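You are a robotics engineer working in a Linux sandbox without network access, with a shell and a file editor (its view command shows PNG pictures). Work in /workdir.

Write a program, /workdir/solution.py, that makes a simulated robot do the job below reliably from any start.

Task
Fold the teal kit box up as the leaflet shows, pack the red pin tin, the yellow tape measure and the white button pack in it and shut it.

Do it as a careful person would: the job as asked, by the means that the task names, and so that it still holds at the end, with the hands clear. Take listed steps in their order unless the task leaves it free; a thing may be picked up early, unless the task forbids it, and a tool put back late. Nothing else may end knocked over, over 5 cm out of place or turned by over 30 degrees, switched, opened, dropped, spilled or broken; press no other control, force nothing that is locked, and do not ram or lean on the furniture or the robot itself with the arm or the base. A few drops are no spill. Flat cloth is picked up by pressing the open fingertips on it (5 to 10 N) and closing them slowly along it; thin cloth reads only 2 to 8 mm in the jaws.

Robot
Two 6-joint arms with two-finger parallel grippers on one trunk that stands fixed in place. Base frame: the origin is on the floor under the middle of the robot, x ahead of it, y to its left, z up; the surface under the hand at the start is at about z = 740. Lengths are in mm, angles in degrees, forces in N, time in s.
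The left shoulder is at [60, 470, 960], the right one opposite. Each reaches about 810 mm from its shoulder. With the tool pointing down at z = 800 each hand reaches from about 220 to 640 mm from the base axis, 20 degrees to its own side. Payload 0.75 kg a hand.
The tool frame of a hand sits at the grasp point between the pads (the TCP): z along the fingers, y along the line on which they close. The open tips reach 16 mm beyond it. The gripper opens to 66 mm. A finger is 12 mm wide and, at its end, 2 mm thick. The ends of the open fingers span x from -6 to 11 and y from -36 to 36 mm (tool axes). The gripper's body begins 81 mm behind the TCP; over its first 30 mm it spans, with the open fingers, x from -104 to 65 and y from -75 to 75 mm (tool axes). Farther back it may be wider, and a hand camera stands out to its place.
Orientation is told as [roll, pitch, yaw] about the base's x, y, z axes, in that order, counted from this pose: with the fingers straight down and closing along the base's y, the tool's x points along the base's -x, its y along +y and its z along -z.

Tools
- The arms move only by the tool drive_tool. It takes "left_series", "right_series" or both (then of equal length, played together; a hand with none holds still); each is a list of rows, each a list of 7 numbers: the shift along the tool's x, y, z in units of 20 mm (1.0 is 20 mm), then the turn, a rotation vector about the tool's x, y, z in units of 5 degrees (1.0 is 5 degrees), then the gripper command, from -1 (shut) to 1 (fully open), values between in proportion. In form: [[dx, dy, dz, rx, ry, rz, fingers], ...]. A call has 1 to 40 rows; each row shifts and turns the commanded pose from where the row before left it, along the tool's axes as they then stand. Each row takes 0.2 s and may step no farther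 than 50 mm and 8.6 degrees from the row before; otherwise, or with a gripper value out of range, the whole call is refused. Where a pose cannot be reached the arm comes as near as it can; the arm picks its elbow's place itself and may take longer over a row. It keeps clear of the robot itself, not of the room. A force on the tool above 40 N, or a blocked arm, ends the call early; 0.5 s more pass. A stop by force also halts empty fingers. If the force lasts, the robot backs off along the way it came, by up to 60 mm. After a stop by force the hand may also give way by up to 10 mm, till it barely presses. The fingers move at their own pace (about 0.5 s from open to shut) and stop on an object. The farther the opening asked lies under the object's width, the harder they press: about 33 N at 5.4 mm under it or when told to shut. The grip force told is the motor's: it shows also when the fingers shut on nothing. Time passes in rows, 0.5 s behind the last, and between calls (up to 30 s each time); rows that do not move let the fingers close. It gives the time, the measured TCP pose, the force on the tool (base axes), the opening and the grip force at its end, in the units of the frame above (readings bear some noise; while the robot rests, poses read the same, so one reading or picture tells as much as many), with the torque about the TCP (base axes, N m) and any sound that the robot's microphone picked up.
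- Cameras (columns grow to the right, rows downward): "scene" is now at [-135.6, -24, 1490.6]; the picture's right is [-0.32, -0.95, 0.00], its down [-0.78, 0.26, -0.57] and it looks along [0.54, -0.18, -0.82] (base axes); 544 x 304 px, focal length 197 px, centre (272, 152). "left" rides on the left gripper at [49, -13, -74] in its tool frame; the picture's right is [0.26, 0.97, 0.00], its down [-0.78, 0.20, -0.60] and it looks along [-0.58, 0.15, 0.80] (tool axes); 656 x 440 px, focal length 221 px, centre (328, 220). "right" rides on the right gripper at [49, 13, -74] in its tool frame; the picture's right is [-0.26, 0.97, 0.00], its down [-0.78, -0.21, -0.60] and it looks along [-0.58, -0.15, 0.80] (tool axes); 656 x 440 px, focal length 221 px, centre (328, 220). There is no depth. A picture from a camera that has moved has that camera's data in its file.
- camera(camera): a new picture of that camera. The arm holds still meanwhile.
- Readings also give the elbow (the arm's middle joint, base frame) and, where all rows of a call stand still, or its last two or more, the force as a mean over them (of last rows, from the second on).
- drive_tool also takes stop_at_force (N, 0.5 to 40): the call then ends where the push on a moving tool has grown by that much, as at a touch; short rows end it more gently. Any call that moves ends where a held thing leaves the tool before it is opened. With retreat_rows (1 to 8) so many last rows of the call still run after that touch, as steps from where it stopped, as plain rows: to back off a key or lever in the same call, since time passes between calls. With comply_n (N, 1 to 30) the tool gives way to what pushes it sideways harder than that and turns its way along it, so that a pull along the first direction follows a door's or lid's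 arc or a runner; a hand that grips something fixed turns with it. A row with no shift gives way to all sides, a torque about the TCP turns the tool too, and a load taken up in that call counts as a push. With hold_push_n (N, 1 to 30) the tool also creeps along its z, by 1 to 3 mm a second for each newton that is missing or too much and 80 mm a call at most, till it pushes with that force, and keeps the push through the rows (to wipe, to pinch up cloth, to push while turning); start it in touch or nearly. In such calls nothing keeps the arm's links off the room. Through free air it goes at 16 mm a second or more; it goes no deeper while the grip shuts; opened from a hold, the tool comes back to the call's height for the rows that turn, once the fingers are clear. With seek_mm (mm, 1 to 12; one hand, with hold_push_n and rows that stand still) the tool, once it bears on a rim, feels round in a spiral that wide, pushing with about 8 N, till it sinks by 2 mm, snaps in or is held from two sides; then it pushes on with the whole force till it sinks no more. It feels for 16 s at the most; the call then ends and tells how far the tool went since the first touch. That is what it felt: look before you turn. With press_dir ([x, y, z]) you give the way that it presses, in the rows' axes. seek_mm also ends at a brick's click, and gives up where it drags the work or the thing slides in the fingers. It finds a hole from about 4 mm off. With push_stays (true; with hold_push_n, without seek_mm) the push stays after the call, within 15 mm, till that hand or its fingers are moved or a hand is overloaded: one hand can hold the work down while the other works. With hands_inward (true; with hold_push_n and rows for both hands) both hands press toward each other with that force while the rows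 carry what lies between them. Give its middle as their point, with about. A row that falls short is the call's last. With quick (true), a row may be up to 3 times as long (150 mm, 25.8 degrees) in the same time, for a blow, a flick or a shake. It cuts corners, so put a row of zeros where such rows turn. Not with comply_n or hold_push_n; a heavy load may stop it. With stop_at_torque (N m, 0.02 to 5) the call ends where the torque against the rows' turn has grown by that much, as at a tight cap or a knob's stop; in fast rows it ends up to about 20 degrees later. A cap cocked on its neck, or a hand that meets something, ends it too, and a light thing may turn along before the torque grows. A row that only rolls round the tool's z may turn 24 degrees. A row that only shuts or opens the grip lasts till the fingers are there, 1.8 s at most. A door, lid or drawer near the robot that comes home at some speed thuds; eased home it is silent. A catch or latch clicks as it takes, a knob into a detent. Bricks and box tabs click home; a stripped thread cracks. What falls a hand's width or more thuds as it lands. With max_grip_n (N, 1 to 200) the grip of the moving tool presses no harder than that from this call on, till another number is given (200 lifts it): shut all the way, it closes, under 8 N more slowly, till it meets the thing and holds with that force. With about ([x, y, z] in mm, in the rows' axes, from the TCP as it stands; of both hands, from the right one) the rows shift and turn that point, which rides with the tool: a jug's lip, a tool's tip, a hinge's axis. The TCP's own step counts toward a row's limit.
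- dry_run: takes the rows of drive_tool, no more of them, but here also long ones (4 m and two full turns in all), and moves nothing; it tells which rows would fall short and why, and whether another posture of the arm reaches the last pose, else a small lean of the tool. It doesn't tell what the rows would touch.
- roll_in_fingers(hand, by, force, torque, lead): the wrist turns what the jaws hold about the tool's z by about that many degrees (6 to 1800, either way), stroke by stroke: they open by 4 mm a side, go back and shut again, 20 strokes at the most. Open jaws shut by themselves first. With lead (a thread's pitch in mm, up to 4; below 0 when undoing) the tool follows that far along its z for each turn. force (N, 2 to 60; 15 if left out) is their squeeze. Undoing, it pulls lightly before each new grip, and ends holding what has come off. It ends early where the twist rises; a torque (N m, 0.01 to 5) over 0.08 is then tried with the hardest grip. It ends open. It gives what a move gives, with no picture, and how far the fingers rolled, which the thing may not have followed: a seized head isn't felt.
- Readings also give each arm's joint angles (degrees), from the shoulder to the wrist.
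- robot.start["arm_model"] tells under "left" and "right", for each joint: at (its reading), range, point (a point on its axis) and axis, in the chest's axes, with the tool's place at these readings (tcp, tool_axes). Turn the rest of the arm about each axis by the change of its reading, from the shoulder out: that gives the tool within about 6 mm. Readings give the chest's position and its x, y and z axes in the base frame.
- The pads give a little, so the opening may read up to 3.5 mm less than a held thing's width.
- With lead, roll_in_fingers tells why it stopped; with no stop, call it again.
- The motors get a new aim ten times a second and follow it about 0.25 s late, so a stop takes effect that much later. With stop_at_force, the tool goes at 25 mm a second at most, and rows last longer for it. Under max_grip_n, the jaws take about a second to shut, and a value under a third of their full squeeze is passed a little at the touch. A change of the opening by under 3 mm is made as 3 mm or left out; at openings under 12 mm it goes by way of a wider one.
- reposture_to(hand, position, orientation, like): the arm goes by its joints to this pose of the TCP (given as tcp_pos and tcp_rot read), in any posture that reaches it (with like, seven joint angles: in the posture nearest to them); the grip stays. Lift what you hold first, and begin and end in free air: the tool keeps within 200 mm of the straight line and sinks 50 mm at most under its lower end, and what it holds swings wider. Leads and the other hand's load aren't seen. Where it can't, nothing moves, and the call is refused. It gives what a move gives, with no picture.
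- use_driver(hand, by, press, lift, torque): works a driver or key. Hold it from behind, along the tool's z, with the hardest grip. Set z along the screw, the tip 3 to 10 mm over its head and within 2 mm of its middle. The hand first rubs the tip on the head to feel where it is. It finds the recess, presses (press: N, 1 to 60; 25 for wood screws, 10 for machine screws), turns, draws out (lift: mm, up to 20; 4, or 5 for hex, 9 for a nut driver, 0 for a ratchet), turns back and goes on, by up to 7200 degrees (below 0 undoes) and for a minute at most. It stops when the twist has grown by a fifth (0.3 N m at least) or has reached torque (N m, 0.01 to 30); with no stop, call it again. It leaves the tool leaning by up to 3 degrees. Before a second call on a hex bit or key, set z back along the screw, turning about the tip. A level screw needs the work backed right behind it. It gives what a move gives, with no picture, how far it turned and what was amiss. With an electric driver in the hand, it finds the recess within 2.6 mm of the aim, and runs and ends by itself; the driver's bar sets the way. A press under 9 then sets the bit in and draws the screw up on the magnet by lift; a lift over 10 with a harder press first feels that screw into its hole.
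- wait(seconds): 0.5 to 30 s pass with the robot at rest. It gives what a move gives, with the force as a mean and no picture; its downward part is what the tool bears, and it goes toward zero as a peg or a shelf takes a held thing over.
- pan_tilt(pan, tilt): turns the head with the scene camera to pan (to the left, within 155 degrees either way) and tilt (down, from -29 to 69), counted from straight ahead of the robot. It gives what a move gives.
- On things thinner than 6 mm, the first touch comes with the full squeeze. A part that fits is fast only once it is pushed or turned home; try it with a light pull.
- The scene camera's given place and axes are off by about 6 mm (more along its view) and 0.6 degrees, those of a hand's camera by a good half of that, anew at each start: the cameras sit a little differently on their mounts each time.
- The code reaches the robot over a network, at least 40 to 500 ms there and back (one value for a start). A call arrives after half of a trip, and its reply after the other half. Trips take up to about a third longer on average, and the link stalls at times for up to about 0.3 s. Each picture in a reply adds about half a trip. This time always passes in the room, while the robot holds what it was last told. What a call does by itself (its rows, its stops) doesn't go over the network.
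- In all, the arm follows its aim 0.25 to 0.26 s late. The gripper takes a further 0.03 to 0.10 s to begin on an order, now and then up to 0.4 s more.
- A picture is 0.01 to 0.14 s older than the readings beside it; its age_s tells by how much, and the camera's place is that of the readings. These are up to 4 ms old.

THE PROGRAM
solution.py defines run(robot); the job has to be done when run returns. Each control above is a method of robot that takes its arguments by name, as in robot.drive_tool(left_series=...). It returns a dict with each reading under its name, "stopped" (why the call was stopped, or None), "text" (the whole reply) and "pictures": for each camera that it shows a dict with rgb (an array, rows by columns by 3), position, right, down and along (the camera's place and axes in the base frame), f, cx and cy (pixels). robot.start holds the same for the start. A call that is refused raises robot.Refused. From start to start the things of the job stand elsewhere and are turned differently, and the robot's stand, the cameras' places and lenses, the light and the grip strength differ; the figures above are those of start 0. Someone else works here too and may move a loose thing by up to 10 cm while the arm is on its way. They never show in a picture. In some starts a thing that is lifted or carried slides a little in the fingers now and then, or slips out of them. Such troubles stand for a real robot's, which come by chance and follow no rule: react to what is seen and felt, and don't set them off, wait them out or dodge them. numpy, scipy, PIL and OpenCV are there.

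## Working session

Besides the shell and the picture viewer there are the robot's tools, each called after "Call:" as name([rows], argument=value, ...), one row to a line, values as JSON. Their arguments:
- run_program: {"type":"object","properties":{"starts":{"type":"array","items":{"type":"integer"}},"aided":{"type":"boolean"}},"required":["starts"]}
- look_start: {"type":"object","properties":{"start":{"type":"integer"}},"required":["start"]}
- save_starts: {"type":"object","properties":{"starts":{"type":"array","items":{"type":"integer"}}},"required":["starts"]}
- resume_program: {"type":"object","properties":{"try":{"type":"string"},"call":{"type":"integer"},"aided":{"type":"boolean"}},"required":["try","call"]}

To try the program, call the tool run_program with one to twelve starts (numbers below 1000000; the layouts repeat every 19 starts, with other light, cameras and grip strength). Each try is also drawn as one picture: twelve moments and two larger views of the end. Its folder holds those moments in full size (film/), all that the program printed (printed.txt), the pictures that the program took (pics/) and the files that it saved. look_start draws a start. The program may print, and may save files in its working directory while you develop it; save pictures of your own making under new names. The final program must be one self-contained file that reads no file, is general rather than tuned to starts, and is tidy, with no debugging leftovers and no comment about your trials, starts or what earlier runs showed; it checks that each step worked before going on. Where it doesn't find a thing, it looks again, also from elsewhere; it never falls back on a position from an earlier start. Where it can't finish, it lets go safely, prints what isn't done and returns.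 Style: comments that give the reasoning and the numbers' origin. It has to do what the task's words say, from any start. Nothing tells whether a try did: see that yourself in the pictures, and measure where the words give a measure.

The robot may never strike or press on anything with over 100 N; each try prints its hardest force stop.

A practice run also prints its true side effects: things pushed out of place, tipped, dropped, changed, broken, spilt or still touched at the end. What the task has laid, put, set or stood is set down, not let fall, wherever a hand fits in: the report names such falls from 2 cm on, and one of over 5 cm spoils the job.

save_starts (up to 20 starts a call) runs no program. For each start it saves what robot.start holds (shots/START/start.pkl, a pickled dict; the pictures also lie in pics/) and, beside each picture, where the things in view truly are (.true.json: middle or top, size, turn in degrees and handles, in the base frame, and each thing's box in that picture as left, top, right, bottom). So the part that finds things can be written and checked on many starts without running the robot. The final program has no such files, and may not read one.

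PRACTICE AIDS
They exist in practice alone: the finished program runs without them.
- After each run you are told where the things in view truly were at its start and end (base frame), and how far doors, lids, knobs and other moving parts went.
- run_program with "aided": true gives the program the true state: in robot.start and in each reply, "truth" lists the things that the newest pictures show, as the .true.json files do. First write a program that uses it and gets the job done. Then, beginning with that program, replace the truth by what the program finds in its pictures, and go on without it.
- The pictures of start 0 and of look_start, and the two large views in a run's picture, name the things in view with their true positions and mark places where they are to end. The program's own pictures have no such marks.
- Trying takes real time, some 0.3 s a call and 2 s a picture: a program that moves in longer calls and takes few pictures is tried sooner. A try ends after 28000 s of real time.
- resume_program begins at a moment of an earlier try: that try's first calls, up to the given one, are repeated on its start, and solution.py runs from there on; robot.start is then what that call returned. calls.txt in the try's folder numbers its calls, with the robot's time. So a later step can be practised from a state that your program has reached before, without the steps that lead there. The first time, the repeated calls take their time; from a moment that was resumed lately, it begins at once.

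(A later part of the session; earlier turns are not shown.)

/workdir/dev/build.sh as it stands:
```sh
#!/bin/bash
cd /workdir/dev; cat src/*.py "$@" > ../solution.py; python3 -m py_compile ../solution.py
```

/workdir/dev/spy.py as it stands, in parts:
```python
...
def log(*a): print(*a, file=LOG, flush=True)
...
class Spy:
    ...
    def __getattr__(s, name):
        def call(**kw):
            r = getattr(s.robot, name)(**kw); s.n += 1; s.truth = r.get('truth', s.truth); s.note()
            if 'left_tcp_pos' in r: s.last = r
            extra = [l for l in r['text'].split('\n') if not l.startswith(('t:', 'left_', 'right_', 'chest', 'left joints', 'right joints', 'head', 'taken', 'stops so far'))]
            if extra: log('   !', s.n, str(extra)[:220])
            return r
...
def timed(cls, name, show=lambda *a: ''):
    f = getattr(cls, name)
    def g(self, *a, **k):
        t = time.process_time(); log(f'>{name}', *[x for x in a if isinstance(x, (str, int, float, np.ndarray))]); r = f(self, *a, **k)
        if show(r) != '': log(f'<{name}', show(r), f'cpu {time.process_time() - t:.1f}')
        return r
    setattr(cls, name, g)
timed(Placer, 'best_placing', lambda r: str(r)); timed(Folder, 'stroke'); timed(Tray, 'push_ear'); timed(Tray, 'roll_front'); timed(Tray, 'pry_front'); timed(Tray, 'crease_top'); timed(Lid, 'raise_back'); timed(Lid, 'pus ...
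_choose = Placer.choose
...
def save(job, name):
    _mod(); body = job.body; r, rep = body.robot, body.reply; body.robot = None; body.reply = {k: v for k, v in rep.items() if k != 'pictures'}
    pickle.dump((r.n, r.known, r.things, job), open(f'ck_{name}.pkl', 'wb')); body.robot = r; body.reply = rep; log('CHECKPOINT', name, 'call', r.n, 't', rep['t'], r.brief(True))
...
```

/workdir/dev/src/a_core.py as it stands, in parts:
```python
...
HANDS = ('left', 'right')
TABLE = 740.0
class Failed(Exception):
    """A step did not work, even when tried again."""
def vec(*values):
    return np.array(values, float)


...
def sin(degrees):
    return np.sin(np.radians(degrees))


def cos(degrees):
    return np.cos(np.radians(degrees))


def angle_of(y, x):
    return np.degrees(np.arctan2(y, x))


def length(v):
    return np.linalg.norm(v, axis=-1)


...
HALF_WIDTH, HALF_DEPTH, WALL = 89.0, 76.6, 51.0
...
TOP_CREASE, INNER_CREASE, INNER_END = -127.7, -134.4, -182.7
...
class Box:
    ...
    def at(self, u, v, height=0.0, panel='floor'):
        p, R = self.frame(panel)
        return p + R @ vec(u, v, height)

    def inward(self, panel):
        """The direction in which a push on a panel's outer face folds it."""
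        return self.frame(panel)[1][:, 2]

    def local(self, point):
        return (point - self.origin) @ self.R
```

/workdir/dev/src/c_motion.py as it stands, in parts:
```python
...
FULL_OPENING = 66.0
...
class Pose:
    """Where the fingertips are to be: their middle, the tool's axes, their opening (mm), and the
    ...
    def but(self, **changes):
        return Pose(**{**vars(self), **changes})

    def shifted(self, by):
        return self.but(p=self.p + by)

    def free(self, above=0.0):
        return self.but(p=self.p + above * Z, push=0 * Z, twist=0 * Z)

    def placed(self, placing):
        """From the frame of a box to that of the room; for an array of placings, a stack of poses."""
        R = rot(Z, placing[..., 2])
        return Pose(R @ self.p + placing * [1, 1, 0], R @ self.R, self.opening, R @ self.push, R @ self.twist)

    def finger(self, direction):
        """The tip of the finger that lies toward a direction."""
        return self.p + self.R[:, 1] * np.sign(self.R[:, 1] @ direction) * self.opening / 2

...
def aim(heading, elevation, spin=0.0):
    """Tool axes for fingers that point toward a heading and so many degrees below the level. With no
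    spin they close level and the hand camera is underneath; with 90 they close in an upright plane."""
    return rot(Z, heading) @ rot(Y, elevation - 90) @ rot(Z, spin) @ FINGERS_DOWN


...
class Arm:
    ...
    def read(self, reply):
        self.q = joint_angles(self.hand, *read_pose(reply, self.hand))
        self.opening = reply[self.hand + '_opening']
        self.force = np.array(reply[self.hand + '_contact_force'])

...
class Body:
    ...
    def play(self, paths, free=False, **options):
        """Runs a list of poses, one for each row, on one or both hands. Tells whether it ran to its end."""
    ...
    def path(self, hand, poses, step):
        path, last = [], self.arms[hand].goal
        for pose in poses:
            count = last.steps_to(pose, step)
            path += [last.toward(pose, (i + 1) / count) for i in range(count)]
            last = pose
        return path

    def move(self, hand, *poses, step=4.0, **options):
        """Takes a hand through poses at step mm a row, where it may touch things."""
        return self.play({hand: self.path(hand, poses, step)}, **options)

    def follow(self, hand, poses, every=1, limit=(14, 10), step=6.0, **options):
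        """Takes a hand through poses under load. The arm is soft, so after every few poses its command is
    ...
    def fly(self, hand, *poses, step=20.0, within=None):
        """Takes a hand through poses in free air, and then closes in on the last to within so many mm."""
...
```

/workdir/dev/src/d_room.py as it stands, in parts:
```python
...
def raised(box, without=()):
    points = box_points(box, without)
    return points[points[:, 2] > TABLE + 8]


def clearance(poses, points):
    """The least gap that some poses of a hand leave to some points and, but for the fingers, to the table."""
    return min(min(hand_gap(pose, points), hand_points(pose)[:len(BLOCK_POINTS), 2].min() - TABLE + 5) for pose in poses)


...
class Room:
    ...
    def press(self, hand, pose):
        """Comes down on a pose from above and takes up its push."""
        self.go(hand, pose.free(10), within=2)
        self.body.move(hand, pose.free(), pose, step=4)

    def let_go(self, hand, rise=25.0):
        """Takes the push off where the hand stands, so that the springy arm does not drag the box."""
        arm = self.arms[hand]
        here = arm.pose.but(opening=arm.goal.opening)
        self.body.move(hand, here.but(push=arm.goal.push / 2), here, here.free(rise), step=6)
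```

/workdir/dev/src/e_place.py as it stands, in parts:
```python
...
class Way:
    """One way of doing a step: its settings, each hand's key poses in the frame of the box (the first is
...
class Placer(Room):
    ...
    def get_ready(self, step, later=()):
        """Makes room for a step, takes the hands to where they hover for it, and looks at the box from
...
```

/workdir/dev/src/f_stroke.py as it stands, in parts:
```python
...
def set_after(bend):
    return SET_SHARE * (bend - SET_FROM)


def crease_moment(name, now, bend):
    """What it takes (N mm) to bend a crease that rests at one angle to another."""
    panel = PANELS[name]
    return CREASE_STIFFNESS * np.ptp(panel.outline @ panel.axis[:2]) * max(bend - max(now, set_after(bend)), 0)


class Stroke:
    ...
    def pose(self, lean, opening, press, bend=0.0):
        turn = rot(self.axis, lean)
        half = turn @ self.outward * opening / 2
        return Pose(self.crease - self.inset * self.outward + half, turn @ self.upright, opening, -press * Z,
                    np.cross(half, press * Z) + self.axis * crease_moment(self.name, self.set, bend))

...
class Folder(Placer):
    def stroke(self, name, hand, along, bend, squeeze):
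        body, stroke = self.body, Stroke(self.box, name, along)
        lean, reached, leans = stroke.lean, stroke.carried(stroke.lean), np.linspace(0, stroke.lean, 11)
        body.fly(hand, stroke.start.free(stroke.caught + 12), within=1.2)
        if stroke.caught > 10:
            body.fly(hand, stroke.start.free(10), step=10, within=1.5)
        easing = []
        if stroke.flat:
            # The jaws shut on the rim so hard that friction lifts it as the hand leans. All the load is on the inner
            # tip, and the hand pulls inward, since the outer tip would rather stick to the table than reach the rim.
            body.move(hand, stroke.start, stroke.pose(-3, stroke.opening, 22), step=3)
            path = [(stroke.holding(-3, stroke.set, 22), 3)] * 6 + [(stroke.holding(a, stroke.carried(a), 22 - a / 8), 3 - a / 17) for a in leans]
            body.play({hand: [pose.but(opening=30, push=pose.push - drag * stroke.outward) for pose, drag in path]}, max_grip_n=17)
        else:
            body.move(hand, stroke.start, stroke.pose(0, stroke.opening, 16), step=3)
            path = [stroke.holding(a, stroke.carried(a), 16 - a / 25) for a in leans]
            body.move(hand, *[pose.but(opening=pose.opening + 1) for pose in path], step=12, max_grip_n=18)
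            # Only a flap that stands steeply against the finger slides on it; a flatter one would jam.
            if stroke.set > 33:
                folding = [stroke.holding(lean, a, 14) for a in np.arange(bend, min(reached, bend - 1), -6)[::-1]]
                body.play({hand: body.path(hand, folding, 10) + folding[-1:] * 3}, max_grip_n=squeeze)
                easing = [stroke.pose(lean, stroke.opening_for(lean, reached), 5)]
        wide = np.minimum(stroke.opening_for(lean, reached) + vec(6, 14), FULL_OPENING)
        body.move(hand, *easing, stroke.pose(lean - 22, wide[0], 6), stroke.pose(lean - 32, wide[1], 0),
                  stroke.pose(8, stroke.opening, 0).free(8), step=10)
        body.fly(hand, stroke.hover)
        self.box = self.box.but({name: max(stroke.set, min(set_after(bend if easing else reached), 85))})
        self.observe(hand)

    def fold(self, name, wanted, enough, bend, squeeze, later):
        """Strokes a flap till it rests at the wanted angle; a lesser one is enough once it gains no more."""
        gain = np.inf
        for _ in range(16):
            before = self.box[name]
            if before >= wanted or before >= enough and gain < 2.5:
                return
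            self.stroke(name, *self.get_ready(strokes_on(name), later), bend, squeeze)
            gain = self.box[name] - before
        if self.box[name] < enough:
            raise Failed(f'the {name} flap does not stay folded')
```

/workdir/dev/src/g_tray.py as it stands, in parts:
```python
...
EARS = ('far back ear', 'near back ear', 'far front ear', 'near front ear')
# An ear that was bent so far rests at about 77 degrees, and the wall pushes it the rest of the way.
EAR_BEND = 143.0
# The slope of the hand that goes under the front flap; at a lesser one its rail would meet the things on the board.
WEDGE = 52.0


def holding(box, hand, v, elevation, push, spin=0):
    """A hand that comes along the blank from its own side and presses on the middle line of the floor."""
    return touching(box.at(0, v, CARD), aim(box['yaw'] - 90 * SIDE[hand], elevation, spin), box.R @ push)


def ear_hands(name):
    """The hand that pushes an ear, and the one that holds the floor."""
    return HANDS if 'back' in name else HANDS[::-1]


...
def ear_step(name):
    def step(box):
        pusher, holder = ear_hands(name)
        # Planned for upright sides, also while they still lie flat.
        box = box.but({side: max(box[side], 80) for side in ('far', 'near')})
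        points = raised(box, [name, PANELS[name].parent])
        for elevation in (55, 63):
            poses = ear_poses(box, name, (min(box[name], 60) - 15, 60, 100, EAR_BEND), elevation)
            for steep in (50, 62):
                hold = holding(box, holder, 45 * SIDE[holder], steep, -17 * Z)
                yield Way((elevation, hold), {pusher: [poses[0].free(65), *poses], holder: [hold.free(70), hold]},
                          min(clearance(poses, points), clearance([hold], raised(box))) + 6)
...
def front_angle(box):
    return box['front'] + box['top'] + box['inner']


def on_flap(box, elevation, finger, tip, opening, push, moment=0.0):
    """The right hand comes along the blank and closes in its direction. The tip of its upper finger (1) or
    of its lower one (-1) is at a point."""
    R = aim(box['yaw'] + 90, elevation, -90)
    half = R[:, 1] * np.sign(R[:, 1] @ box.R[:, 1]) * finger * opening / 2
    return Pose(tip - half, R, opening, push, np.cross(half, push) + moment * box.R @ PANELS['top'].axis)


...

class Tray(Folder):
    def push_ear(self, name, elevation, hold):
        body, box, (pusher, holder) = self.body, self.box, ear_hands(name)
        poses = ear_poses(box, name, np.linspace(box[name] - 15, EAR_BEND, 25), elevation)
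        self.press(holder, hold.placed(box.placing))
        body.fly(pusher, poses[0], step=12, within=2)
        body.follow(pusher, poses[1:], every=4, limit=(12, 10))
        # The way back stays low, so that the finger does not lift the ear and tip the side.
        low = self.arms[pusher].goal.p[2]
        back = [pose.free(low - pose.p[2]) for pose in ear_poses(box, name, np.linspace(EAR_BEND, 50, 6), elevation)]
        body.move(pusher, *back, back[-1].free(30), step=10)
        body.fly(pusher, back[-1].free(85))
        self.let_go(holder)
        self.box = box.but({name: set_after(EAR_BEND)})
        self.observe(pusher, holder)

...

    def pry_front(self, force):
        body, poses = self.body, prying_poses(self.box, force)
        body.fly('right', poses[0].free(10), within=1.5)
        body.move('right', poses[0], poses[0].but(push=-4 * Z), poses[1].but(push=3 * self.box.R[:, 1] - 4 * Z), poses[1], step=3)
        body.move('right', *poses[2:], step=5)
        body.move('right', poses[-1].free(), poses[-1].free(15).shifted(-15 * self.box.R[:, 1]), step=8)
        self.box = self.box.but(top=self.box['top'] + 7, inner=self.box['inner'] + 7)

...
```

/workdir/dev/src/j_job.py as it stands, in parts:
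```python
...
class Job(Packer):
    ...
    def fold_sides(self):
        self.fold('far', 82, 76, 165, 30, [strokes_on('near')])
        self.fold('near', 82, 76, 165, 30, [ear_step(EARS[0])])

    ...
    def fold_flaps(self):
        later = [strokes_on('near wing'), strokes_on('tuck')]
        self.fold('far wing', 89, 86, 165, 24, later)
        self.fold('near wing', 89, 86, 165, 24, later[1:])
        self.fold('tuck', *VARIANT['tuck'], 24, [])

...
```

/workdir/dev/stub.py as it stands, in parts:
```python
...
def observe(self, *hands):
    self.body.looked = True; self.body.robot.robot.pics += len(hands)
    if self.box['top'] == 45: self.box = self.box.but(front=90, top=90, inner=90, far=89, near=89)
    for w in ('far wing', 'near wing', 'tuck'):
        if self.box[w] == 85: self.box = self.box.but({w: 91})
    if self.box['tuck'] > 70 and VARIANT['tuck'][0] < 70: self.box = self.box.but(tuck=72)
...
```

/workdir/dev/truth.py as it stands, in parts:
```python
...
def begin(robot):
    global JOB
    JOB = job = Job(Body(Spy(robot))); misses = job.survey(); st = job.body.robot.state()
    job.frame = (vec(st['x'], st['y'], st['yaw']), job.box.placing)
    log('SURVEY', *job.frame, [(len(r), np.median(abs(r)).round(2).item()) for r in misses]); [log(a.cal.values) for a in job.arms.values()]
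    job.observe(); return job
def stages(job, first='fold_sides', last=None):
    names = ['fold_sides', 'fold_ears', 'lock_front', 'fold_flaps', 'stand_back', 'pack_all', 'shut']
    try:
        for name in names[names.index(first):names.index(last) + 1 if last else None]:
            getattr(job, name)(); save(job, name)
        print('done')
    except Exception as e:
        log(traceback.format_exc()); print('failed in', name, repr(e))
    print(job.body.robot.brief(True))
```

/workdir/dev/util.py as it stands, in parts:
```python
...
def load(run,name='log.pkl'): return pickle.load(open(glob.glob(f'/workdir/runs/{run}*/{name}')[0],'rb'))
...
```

```bash
cd /workdir/dev; cp src/g_tray.py old/g_tray_039.py; python3 - <<'E'
s=open('src/g_tray.py').read()
a=s.index("def on_flap(")
b=s.index("class Tray(")
new='''def on_flap(box, elevation, finger, tip, opening, push):
    """The right hand comes along the blank and closes in its direction. The tip of its upper finger (1) or
    of its lower one (-1) is at a point."""
    R = aim(box['yaw'] + 90, elevation, -90)
    half = R[:, 1] * np.sign(R[:, 1] @ box.R[:, 1]) * finger * opening / 2
    return Pose(tip - half, R, opening, push, np.cross(half, push))


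def bent_front(box, front, top, inner):
    return box.but(front=front, top=top, inner=inner)


def prying_poses(box, force):
    """The lower finger scrapes along the table to the rim of the flat flap and bears on it endwise, and friction
    lifts the rim as the hand rises. Under 6 N it is the wall's own crease that gives; at more, one of the others."""
    rows = ((0, force + 2.5, -3), (0, force + 1, 0), (2, force + 0.5, 0), (5, force, 0), (9, force, 0), (13, force - 0.3, 0), (17, force - 0.7, 0.3))
    return [on_flap(box, WEDGE, -1, bent_front(box, a, 0.7 * a, 0.65 * a).at(0, INNER_END, 1, 'inner'), 42, box.R @ vec(0, *push))
            for a, *push in rows]


def raising_pose(box, front, top, inner, radius, force):
    """The lower fingertip pushing square on the inner wall, so many mm from its crease."""
    bent = bent_front(box, front, top, inner)
    return on_flap(box, WEDGE, -1, bent.at(0, INNER_CREASE - radius, 0, 'inner'), 42, force * bent.inward('inner'))


def raising_poses(box):
    """The finger slides under the flap and stands it up against the ends of the sides."""
    return [raising_pose(box, *row) for row in ((28, 5, 4, 45, 1), (40, 4, 3, 35, 1.1), (52, 4, 3, 26, 1.3), (70, 5, 4, 24, 1.6), (88, 6, 5, 24, 2))]


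def creasing_poses(box):
    """Halfway up the inner wall, the push loads the first crease of the top by a quarter more than the second, so that one gives."""
    return [raising_pose(box, *row) for row in ((91, 11, 8, 24, 4.5), (92, 17, 12, 24, 6.8), (92, 32, 5, 24, 4.5), (91, 50, 5, 24, 3.5),
                                                (90, 70, 6, 25, 3.8), (89, 88, 7, 26, 4.3), (89, 98, 8, 27, 5))]


def rolling_pose(box, front, top, inner, radius, push):
    """The upper fingertip on the inner wall, so many mm from its crease, and the lower one on the front wall."""
    bent, V = bent_front(box, front, top, inner), box.R[:, 1]
    tip, wall = bent.at(0, INNER_CREASE - radius, 0, 'inner'), bent.inward('front')
    across = tip - bent.at(0, -HALF_DEPTH - 36, 0, 'front')
    elevation = np.clip(angle_of(across @ V, across[2]), FLATTEST, 90)
    opening = across @ wall / ((sin(elevation) * V + cos(elevation) * Z) @ wall)
    return on_flap(box, elevation, 1, tip, np.clip(opening, 9, FULL_OPENING), box.R @ vec(0, *push))


def rolling_poses(box):
    """The jaws roll the top and the inner wall over the ears. The front wall has to stand first: an inner wall that
    came down on the ears before would drag them inward and then jam on them."""
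    bend, lead = box['top'] + box['inner'], VARIANT['lead']
    rolling = [rolling_pose(box, front, top, inner, radius, (lead + along, -down)) for front, top, inner, radius, along, down in (
        (87, 66, 3, 29, 0, 1.5), (88, 80, 6, 30, 0, 2.5), (89, 92, 9, 30, 0, 4.5), (90, 95, 17, 30, 0, 8), (90, 93, 32, 29, 0, 4),
        (90, 91, 50, 28, 0.5, 3), (90, 90, 70, 27, 0.5, 3), (90, 90, 86, 27, 0.5, 3)) if top + inner > bend + 5]
    if bend < 58:
        # A steep flap is pushed by the upper fingertip, and that stands the wall up too.
        standing = [rolling_pose(box, box['front'] + share * (87 - box['front']), box['top'] + share * (66 - box['top']), box['inner'], 28, (4 * share ** 0.5 / 2, -share))
                    .but(opening=rolling[0].opening) for share in (0, 0.35, 0.7)]
        standing[0] = standing[0].shifted(-8 * box.inward('inner'))
    else:
        # One that is bent further passes between the open jaws, while the lower fingertip stands the wall up.
        standing = [on_flap(box, FLATTEST + 5, -1, box.but(front=front).at(0, -HALF_DEPTH - 38, -gap, 'front'), FULL_OPENING, force * box.but(front=front).inward('front'))
                    for front, gap, force in ((box['front'], 5, 0), (68, 0, 1.8), (87, 0, 3.3))]
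    return [standing[0].shifted(-35 * standing[0].R[:, 2]), *standing, *rolling]


def front_stage(box):
    if box['top'] + box['inner'] > 32 and box['front'] > 25:
        return 'roll'
    return 'raise'


def front_view(box):
    """Where the right hand waits and looks while it works on the front."""
    return Pose(box.at(0, -175, 115), aim(box['yaw'] + 90, 58, -90), FULL_OPENING)


def front_step(box):
    box = box.but({side: max(box[side], 85) for side in ('far', 'near')}).but({ear: max(box[ear], 75) for ear in EARS})
    # The holder leans toward the front, against the push that the other hand gives.
    hold = holding(box, 'left', 40, 48, vec(0, -2, -21))
    rolling, creasing = rolling_poses(bent_front(box, 46, 48, 0)), creasing_poses(box)
    early = [prying_poses(box, 4)[0], creasing[1], creasing[-1]] * (front_stage(box) != 'roll')
    keys = [front_view(box), *early, rolling[0], rolling[-8], rolling[-5], rolling[-1]]
    yield Way(hold, {'left': [hold.free(70), hold], 'right': keys}, clearance([hold], raised(box)) + 6)


'''
s=s[:a]+new+s[b:]
a=s.index("    def pry_front(")
s=s[:a]+'''    def raise_front(self, force):
        body, box = self.body, self.box
        prying, raising = prying_poses(box, force), raising_poses(box)
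        rim = box.at(0, INNER_END, 0, 'inner')
        start = prying[0].free().shifted(box.R[:, 1] * (box.local(rim)[1] - INNER_END - 6))
        body.fly('right', start.free(45).shifted(-8 * box.R[:, 1]), start.free(9), step=16, within=1.5)
        if rim[2] < TABLE + 5:
            body.move('right', start, start.but(push=-3 * Z), prying[0].but(push=2 * box.R[:, 1] - 3 * Z), prying[0], step=2.5)
            for first in range(1, len(prying), VARIANT['chunk']):
                body.move('right', *prying[first:first + VARIANT['chunk']], step=4)
        else:
            under = on_flap(box, WEDGE, -1, rim + box.R @ vec(0, cos(WEDGE), -sin(WEDGE)) * min(10, rim[2] - TABLE - 2) + 3 * box.R[:, 1], 42, 0 * Z)
            body.move('right', under.shifted(-9 * box.R[:, 1]), under, step=5)
            raising = raising[-1 - sum(front > box['front'] + 8 for front in (28, 40, 52, 70)):]
        body.follow('right', raising, every=VARIANT['chunk'], limit=(6, 6), step=7)
        body.follow('right', creasing_poses(box), limit=(6, 6), step=5)
        back = [raising_pose(box, front, top, 0, 26, force) for front, top, force in ((88, 80, 2), (80, 60, 1), (60, 50, 0.5), (38, 44, 0))]
        body.move('right', *back, back[-1].shifted(-45 * back[-1].R[:, 2]), step=10)
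        self.box = bent_front(box, 46, 48, box['inner'])

    def roll_front(self):
        body, arm, poses = self.body, self.arms['right'], rolling_poses(self.box)
        body.fly('right', poses[0].shifted(-20 * poses[0].R[:, 2]), poses[0], poses[1], step=14, within=1.5)
        body.heard = ''
        if body.follow('right', poses[2:], limit=(6, 6), step=6, max_grip_n=20):
            pinch = poses[-1].but(opening=0)
            for down, squeeze in VARIANT['pinch']:
                if 'click' not in body.heard:
                    body.play({'right': body.path('right', [pinch.but(push=pinch.push * [1, 1, 0] - down * Z).shifted(arm.ahead)], 4)}, max_grip_n=squeeze)
                    body.play({'right': [arm.goal] * 3})
        loose = arm.pose.but(opening=24)
        body.move('right', loose, loose.but(opening=50), step=6)
        body.move('right', loose.but(opening=60).free(55), step=10)
        self.box = bent_front(self.box, 90, 90, 90) if 'click' in body.heard else bent_front(self.box, 46, 46, 46)

    def lock_front(self):
        hold = self.get_ready(front_step)
        self.press('left', hold.placed(self.box.placing))
        tries = []
        while front_angle(self.box) < 250:
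            stage = front_stage(self.box)
            if tries.count(stage) > VARIANT['tries']:
                raise Failed('the front wall does not lock')
            if stage == 'raise':
                self.raise_front(VARIANT['pry'] + tries.count(stage))
            else:
                self.roll_front()
            tries.append(stage)
            self.body.fly('right', front_view(self.box))
            self.observe(*HANDS)
        self.let_go('left')
'''
s=s.replace('''WEDGE = 52.0
''','''WEDGE, FLATTEST = 55.0, 33.0
''')
s=s.replace("EAR_BEND = 143.0\n","EAR_BEND = {'front': 155.0, 'back': 143.0}\n")
s=s.replace("100, EAR_BEND), elevation)","100, ear_bend(name)), elevation)").replace("box[name] - 15, EAR_BEND, 25)","box[name] - 15, ear_bend(name), 25)").replace("np.linspace(EAR_BEND, 50, 6)","np.linspace(ear_bend(name), 50, 6)").replace("set_after(EAR_BEND)","set_after(ear_bend(name))")
s=s.replace("def ear_hands(name):","def ear_bend(name):\n    return EAR_BEND[name.split()[1]]\n\n\ndef ear_hands(name):")
open('src/g_tray.py','w').write(s)

s=open('src/f_stroke.py').read()
s=s.replace("""        return Pose(self.crease - self.inset * self.outward + half, turn @ self.upright, opening, -press * Z,
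                    np.cross(half, press * Z) + self.axis * crease_moment(self.name, self.set, bend))""",
"""        # As the flap leans over, the outer tip's push passes ever nearer to the inner tip.
        moment = crease_moment(self.name, self.set, bend) * np.clip(1 + self.inset * cos(bend) / 40, 0, 1)
        return Pose(self.crease - self.inset * self.outward + half, turn @ self.upright, opening, -press * Z,
                    np.cross(half, press * Z) + self.axis * moment)""")
s=s.replace("def stroke(self, name, hand, along, bend, squeeze):","def stroke(self, name, hand, along, bend, squeeze, press):")
s=s.replace("folding = [stroke.holding(lean, a, 14) for a in","folding = [stroke.holding(lean, a, np.interp(a, [125, 160], [14, press])) for a in")
s=s.replace("def fold(self, name, wanted, enough, bend, squeeze, later):","def fold(self, name, wanted, enough, bend, squeeze, press, later):")
s=s.replace("later), bend, squeeze)","later), bend, squeeze, press)")
open('src/f_stroke.py','w').write(s)
s=open('src/j_job.py').read()
s=s.replace("self.fold('far', 82, 76, 165, 30,","self.fold('far', 90, 76, *VARIANT['side'],").replace("self.fold('near', 82, 76, 165, 30,","self.fold('near', 90, 76, *VARIANT['side'],")
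s=s.replace("165, 24, later","165, 24, 14, later").replace("24, [])","24, 14, [])")
open('src/j_job.py','w').write(s)
E
cat > variant.py <<'E'
VARIANT = dict(side=(170, 200, 27), lead=3, pry=4, chunk=3, pinch=((3, 14), (10, 22), (18, 30)), tries=1, tuck=(88, 84, 165))
E
cat stub.py all.sh
```

```text
# kinematic dry run of the whole job: python3 stub.py STARTS...
import os, sys, pickle, json, glob, time
os.makedirs('/tmp/off', exist_ok=True); os.chdir('/tmp/off')
exec(open('/workdir/solution.py').read())
TP = np.load('/workdir/dev/trueposes.npy')
class Kin:
    Refused = Exception
    def __init__(s, n):
        s.start = pickle.load(open(f'/workdir/shots/{n}/start.pkl', 'rb')); s.pose = {h: read_pose(s.start, h) for h in HANDS}; s.open = {h: 66 for h in HANDS}; s.t = 0; s.pics = 0
        s.start['truth'] = [t for f in glob.glob(f'/workdir/shots/{n}/pics/*.true.json') for t in json.load(open(f))['things']]
    def reply(s):
        r = dict(stopped=None, text='t: 0', t=s.t)
        for h, (p, R) in s.pose.items():
            r.update({h + '_tcp_pos': p, h + '_tcp_rot': Rotation.from_matrix(R @ FINGERS_DOWN).as_euler('xyz', degrees=True), h + '_opening': s.open[h], h + '_contact_force': np.zeros(3), h + '_gripper_force': 0})
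        return r
    def drive_tool(s, **kw):
        for h in HANDS:
            for row in kw.get(h + '_series', []):
                p, R = s.pose[h]; s.pose[h] = (p + R @ np.array(row[:3]) * 20, R @ turn_by(np.array(row[3:6]) * 5)); s.open[h] = (row[6] + 1) * 33
                assert length(np.array(row[:3])) <= 2.5 and length(np.array(row[3:6])) <= 1.72
        s.t += 0.2 * len(kw.get('left_series', kw.get('right_series'))) + 0.7
        return s.reply()
    def camera(s, camera): s.pics += 1; return {**s.reply(), 'pictures': s.start['pictures']}
def give(self, q, pose): return _give(self, q, pose) * (np.ndim(q) > 1)
_give = Arm.give; Arm.give = give
def observe(self, *hands):
    self.body.looked = True; self.body.robot.robot.pics += len(hands)
    if self.box['top'] == 45: self.box = self.box.but(front=90, top=90, inner=90, far=89, near=89)
    for w in ('far wing', 'near wing', 'tuck'):
        if self.box[w] == 85: self.box = self.box.but({w: 91})
    if self.box['tuck'] > 70 and VARIANT['tuck'][0] < 70: self.box = self.box.but(tuck=72)
Room.observe = observe
_slide = Placer.slide
def slide(self, placing): self.slides.append((who(), np.round(placing).astype(int).tolist())); _slide(self, placing)
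Placer.slide = slide
for n in map(int, sys.argv[1:]):
    LOG = open(f'log{n}.txt', 'w'); t0 = time.time()
    VARIANT.update(tuck=((88, 84, 165), (68, 62, 138))[n % 2])
    robot = Kin(n); JOB = job = Job(Body(Spy(robot))); job.slides = []
    for a in job.arms.values(): a.lag[:] = 0; a.learn = lambda b: None
    job.box = Box(dict(zip(('x', 'y', 'yaw'), TP[n][:3]))); job.frame = (job.box.placing,) * 2
    T = job.body.robot.things
    T.setdefault('box leaflet', dict(centre=(632, 147, 0) if n == 16 else (max(TP[n][0] + 247, 570), 140, 0), yaw=-90))
    if 'notions board' not in T: T['notions board'] = dict(centre=(vec(*T['red pin tin']['centre']) + T['white button pack']['centre']) / 2, yaw=T['red pin tin']['yaw'] - 3)
    t = T['box leaflet']; job.leaflet = Leaflet(vec(*t['centre']) - rot(Z, t['yaw'] + 90) @ X * 96, t['yaw'] + 90)
    t = T.get('notions board'); job.board = Board(t['centre'], t['yaw'])
    for k in SIZES:
        if k not in T: T[k] = dict(centre=2 * vec(*t['centre']) - next(T[o]['centre'] for o in SIZES if o in T and o[0] != 'y') if k[0] != 'y' else t['centre'], yaw=t['yaw'], tilt=0, foot_top_z=[749, 769])
    for h in HANDS[::-1]: job.body.fly(h, job.PARK[h])
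    save = lambda *a: None
    try: stages(job)
    except Exception as e: print('ERR', repr(e))
    print(n, 'foot', round(job.leaflet.foot[0]), 'calls', job.body.robot.n, 't', round(robot.t), 'pics', robot.pics, 'cpu', round(time.time() - t0), np.round(TP[n][:3]), [s[1] for s in job.slides])
cd /workdir/dev; (python3 stub.py 0 1 2 3 4 5 6 7 8 16 > /tmp/a.txt 2>&1 &  python3 stub.py 9 10 11 12 13 14 15 17 18 > /tmp/b.txt 2>&1; wait); cat /tmp/a.txt /tmp/b.txt | grep -v '^x=\|^done' | cut -c1-250 | sed 's/, /,/g'
```

```bash
cd /workdir/dev; grep -n -i -A28 "def pry" x34.py | cut -c1-220 | head -60; for d in /workdir/runs/034_*; do echo $d; grep -i -A12 "pry" $d/log.txt | sed 's/  */ /g' | cut -c1-150 | head -24; done 2>/dev/null | head -90
```

```text
20:def prying_poses(box, spin, force):
21-    R, poses = aim(box['yaw'] + 90, 80, spin), []
22-    across = R[:, 1] * np.sign(R[:, 1] @ box.R[:, 1])
23-    for angle in (0, 1.5, 4, 7, 11, 15, 20, 26, 32, 38, 44, 50):
24-        bent = box.but(front=box['front'] + angle)
25-        along, up = bent.frame('front')[1][:, 1], bent.inward('front')
26-        poses.append(Pose(bent.at(0, INNER_END, 0.3, 'inner') + 20 * across, R, 40, along * np.interp(angle, [15, 50], [force, 4]) + up * np.interp(angle, [0, 4], [-4, 2])))
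27-    return poses
28:def pry_step(box):
29-    for spin in (-90, 90):
30-        poses = prying_poses(box, spin, 8); hold = holding(box, 'left', 30, 48, vec(0, -3, -21))
31-        yield Way((spin, hold), {'left': [hold.free(70), hold], 'right': [poses[0].free(70), poses[0], poses[-1]]}, AMPLE)
32-def test_pry(self, force):
33-    spin, hold = self.get_ready(pry_step); body, box = self.body, self.box; V = box.R[:, 1]; log('PRY', spin, force)
34-    poses = prying_poses(box, spin, force); off = poses[0].free().shifted(-5 * V)
35-    self.press('left', hold.placed(box.placing))
36-    body.fly('right', off.free(10), within=1.5)
37-    body.move('right', off, off.but(push=-4 * Z), step=3); tips(self, 'right', -V)
38-    body.move('right', poses[0].but(push=3 * V - 4 * Z), poses[0], step=3); tips(self, 'right', -V)
39-    body.move('right', *poses[1:6], step=8); tips(self, 'right', -V)
40-    body.move('right', *poses[6:], step=12); tips(self, 'right', -V)
41-    body.move('right', poses[-1].free(), poses[-1].free(15).shifted(-15 * V), step=8)
42-    body.fly('right', poses[-1].free(40).shifted(-50 * V)); self.let_go('left'); self.observe(*HANDS)
43-    log('RESULT pry', force, '->', self.box['front'], self.box['top'], self.box['inner'])
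44-
45-def creep(self, name, hand, along, G, P):
46-    body, stroke = self.body, Stroke(self.box, name, along); log('CREEP', name, G, P)
47-    body.fly(hand, stroke.start.free(12), within=1.2)
48-    body.move(hand, stroke.start, stroke.pose(-3, stroke.opening, P), step=3); tips(self, hand, stroke.outward)
49-    body.play({hand: [stroke.holding(-3, stroke.set, P).but(opening=30)] * 6}, max_grip_n=G); tips(self, hand, stroke.outward)
50-    for a in (0, 3, 3, 3, 5, 5, 5, 7, 7, 9, 9, 11, 13, 15, 18):
51-        body.play({hand: [stroke.holding(a, stroke.carried(a), P).but(opening=30)] * 2}, max_grip_n=G); tips(self, hand, stroke.outward); log('      flap', body.robot.known[name], 't', body.reply['t'])
52-        if self.arms[hand].opening < 33: break
53-    body.move(hand, stroke.pose(a - 3, 60, 6), stroke.pose(0, stroke.opening, 0).free(8), step=10)
54-    body.fly(hand, stroke.hover); self.observe(hand)
55-def fast(self, name, hand, along, G, P, leans):
56-    body, stroke = self.body, Stroke(self.box, name, along); log('FAST', name, G, P, leans); lean = leans[-1]
/workdir/runs/034_start18
 margin pry_step -12.5
>best_placing
<best_placing [294. 140. -10.] cpu 0.7
 72 go l [ 2 196 75] e[0.9 0.9 1.1] F[ 4 -1 -2] o36 g0 | 
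 73 go r [ 46 -103 68] e[-0.6 -2.7 -5.6] F[-1 -9 1] o0 g26 | 
 -> 76 x=275 y=135 yaw=-13 Fw=3.7
 77 slide l [ -1 193 13] e[-2.3 -2.2 -0.9] F[2 0 4] o0 g0 | 
 78 slide l [ 3 197 13] e[ 1.9 1.9 -0.4] F[-2 1 -1] o0 g0 | 
 79 slide l [ 3 195 14] e[ 1.4 -0.1 0.3] F[ 4 -1 -3] o0 g0 | 
 80 slide r [ 49 -101 13] e[ 2.4 -0.6 -0.4] F[0 1 2] o0 g26 | 
 81 slide r [ 47 -102 12] e[ 0.6 -1.4 -1.9] F[ 2 8 -2] o0 g26 | 
 82 slide r [ 46 -102 12] e[-0.4 -1.1 -1.9] F[-1 0 -2] o0 g26 | 
 83 slide r [ 46 -101 14] e[-0.3 -0.1 -0.2] F[-1 -2 -2] o0 g26 | 
--
 margin pry_step 8.1
 91 go l [ 1 27 76] e[1. 0.6 0.4] F[-3 2 3] o0 g0 | 
 92 go r [ 1 -163 73] e[ 1.1 -0. -0.8] F[ 3 8 -3] o40 g0 | 
 -> 95 x=288 y=141 yaw=-10 Fw=3.7
 margin pry_step 7.1
PRY -90 8
 96 go l [ 3 26 15] e[ 2.8 -0.3 -1. ] F[-2 2 4] o0 g0 | 
 97 go l [-3 26 15] e[-2.6 -0.3 -1. ] F[ 3 -2 -5] o0 g0 | 
 98 go l [-1 26 17] e[-1. -0.1 0.8] F[ 0 1 -4] o0 g0 | 
 99 press l [-1 27 7] e[-0.7 0.4 0.5] F[-2 3 26] o0 g0 | z=741
```

```bash
for d in /workdir/runs/034_*; do echo $d; sed -n '/^PRY/,/RESULT pry/p' $d/log.txt | grep -v ' go l\| press l\|let_go' | sed 's/  */ /g' | cut -c1-130 | head -24; done 2>/dev/null | head -90
```

```text
/workdir/runs/034_start18
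PRY -90 8
 100 fast_pry r [ 1 -167 16] e[0.7 0.9 2.5] F[-1 1 2] o40 g0 | 
 101 fast_pry r [ 0 -168 14] e[ 0.3 -0.3 -0.2] F[-1 -2 2] o40 g0 | 
 102 fast_pry r [ -1 -162 4] e[-0.7 0.6 0.1] F[ 0 -9 4] o41 g2 | 
 inner [ -0.4 -142.4 7.6] outer [ -1. -182.5 0.3] lean -10.2
 103 fast_pry r [ -6 -123 83] e[-6.1 2.5 -2.4] F[-2 -7 1] o40 g0 | fr=1.6
 inner [ -6.2 -103.8 86.8] outer [ -6. -143.1 79.4] lean -10.6
 104 fast_pry r [ -2 -141 98] e[-2. -0.2 -2.3] F[ 1 8 -3] o40 g0 | 
 105 fast_pry r [ -1 -176 123] e[-0.5 -0.1 -2.1] F[ 1 7 -2] o40 g0 | 
 -> 109 x=288 y=141 yaw=-10 fr=1.6 in=-0.8 Fw=3.7
RESULT pry 8 -> 1.6 -0.4 -0.8
```

```bash
cd /workdir/dev; python3 - <<'E'
s=open('src/g_tray.py').read()
s=s.replace("""    lifts the rim as the hand rises. Under 6 N it is the wall's own crease that gives; at more, one of the others.\"\"\"
    rows = ((0, force + 2.5, -3), (0, force + 1, 0), (2, force + 0.5, 0), (5, force, 0), (9, force, 0), (13, force - 0.3, 0), (17, force - 0.7, 0.3))""",
"""    lifts the rim as the hand rises. Before any crease gives, the rim is so steep that it slips onto the finger.\"\"\"
    rows = ((0, force + 2, -3), (0, force + 1, 0), (2, force, 0), (5, force, 0), (9, 0.9 * force, 0), (13, 0.7 * force, 0), (17, 0.5 * force, 0.3))""")
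s=s.replace("((28, 5, 4, 45, 1), (40, 4, 3, 35, 1.1)","((28, 5, 4, 40, 1.5), (40, 4, 3, 32, 1.2)")
s=s.replace("prying_poses(box, 4)[0]","prying_poses(box, 8)[0]")
open('src/g_tray.py','w').write(s)
s=open('stub.py').read()
s=s.replace("if self.box['top'] == 45:","if self.box['inner'] == 46:")
s=s.replace("for w in ('far wing', 'near wing', 'tuck'):","for w in ('far wing', 'near wing', 'tuck', 'far', 'near'):")
open('stub.py','w').write(s)
s=open('truth.py').read()
s=s.replace("def stages(job, first='fold_sides', last=None):","""def layout_of(robot):
    t = next(t for t in robot.start['truth'] if t['name'] == 'teal kit box')
    return int(np.argmin(length(np.load('/workdir/dev/trueposes.npy')[:, :3] - [*t['centre'][:2], t['yaw']])))
def stages(job, first='fold_sides', last=None):""")
open('truth.py','w').write(s)
s=open('spy.py').read()
s=s.replace("timed(Tray, 'pry_front'); timed(Tray, 'crease_top');","timed(Tray, 'raise_front');")
s=s.replace("            if 'left_tcp_pos' in r: s.last = r\n","            if 'left_tcp_pos' in r: s.last = r\n            if r.get('t', 0) > VARIANT.get('limit', 1e9): raise RuntimeError('time cap')\n")
open('spy.py','w').write(s)
E
cat > variant.py <<'E'
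VARIANT = dict(side=(170, 200, 27), lead=3, pry=8, chunk=3, pinch=((3, 14), (10, 22), (18, 30)), tries=1, tuck=(88, 84, 165), limit=1250)
E
cat > r.py <<'E'
def run(robot):
    n = layout_of(robot)
    VARIANT.update({16: dict(pry=8, chunk=1), 4: dict(pry=6, side=(165, 200, 22), chunk=1), 7: dict(pry=10, side=(175, 200, 30), chunk=1), 12: dict(pry=8, lead=2), 0: dict(pry=7, lead=4, side=(175, 200, 25)),
                    2: dict(lid=1), 5: dict(lid=1, tuck=(68, 62, 138)), 18: dict(lid=1)}[n])
    log('LAYOUT', n, VARIANT)
    job = begin(robot); save(job, 'survey')
    stages(job, 'fold_flaps', 'pack_all') if 'lid' in VARIANT else stages(job)
E
./build.sh spy.py truth.py variant.py r.py; time bash all.sh; python3 -c "
import numpy as np; print(np.round(np.load('trueposes.npy')[:,:3]).astype(int).tolist())"
```

```text
0 foot 487 calls 351 t 861 pics 96 cpu 19 [278. 157.   0.] [[294,160,-5],[318,160,-5],[360,300,-25],[312,180,-10],[336,140,5],[318,120,-5],[366,100,-5],[366,60,0]]
1 foot 467 calls 347 t 857 pics 94 cpu 17 [302. 161.  16.] [[372,340,-15],[312,180,5],[336,120,0],[330,120,5],[342,120,5],[354,100,-5],[342,80,-5]]
2 foot 604 calls 321 t 771 pics 79 cpu 14 [453.  83.   5.] [[426,80,10],[384,80,10],[408,80,5],[372,60,0]]
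3 foot 494 calls 321 t 767 pics 80 cpu 10 [343.  57.  18.] [[390,240,0],[348,40,0],[324,40,-5],[366,40,-5]]
4 foot 469 calls 338 t 858 pics 89 cpu 14 [300.   7.  26.] [[366,300,-20],[330,200,-5],[318,120,10],[324,100,5],[342,120,5],[336,100,-10]]
5 foot 554 calls 314 t 758 pics 75 cpu 13 [403. 144.  -7.] [[360,100,5],[366,100,-5],[354,80,-5]]
6 foot 484 calls 323 t 799 pics 81 cpu 13 [287.  42. -17.] [[318,40,-5],[366,300,-25],[348,60,0],[366,60,-5]]
7 foot 471 calls 361 t 909 pics 101 cpu 21 [293.  81.  -5.] [[324,80,5],[366,340,-20],[306,200,5],[324,220,-5],[312,120,15],[324,120,5],[318,120,0],[318,160,-15],[306,100,-10]]
8 foot 524 calls 327 t 793 pics 83 cpu 14 [341. 162.  -5.] [[396,120,5],[378,120,0],[336,120,-5],[348,100,-10],[342,100,-15]]
16 foot 536 calls 320 t 785 pics 79 cpu 11 [385. 117.  -4.] [[366,120,-5],[402,120,5],[318,120,10],[342,100,-10]]
9 foot 474 calls 331 t 819 pics 85 cpu 11 [304.  22.  27.] [[306,40,20],[372,-40,15],[366,-40,10],[354,-20,5],[336,-20,-10]]
failed in fold_sides Failed('there is no room on the table for the next step')
10 foot 481 calls 30 t 92 pics 9 cpu 9 [273. 165. -20.] [[306,160,-5]]
11 foot 605 calls 320 t 772 pics 79 cpu 14 [454.  84.   8.] [[426,80,10],[360,100,5],[366,100,-5],[354,80,-5]]
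12 foot 532 calls 307 t 736 pics 72 cpu 13 [381.  90.  17.] [[402,80,5],[372,60,0]]
13 foot 525 calls 335 t 806 pics 87 cpu 18 [374. 157.   1.] [[354,160,0],[396,120,5],[378,120,0],[294,140,-5],[306,100,-20],[318,100,-15]]
14 foot 474 calls 337 t 843 pics 89 cpu 13 [272.  -2.   3.] [[294,100,-5],[312,100,15],[372,-40,15],[366,-40,10],[354,-20,5],[336,-20,-10]]
15 foot 474 calls 338 t 840 pics 88 cpu 15 [285.  55.  11.] [[306,120,-5],[360,340,-25],[306,200,5],[336,120,0],[336,120,5],[336,100,-10]]
17 foot 487 calls 325 t 801 pics 81 cpu 12 [289.  34.   8.] [[318,20,5],[372,300,-20],[360,20,5],[360,20,-5]]
18 foot 485 calls 360 t 879 pics 102 cpu 18 [282. 136. -15.] [[306,140,-5],[372,160,10],[372,120,15],[324,180,0],[354,140,5],[270,140,-5],[270,120,-15],[270,100,-25],[300,100,-10]]
[[278, 157, 0], [302, 161, 16], [453, 83, 5], [343, 57, 18], [300, 7, 26], [403, 144, -7], [287, 42, -17], [293, 81, -5], [341, 162, -5], [304, 22, 27], [273, 165, -20], [454, 84, 8], [381, 90, 17], [374, 157, 1], [272, -2, 3], [285, 55, 11], [385, 117, -4], [289, 34, 8], [282, 136, -15]]
real	2m27.412s
user	4m20.892s
sys	0m6.717s
```

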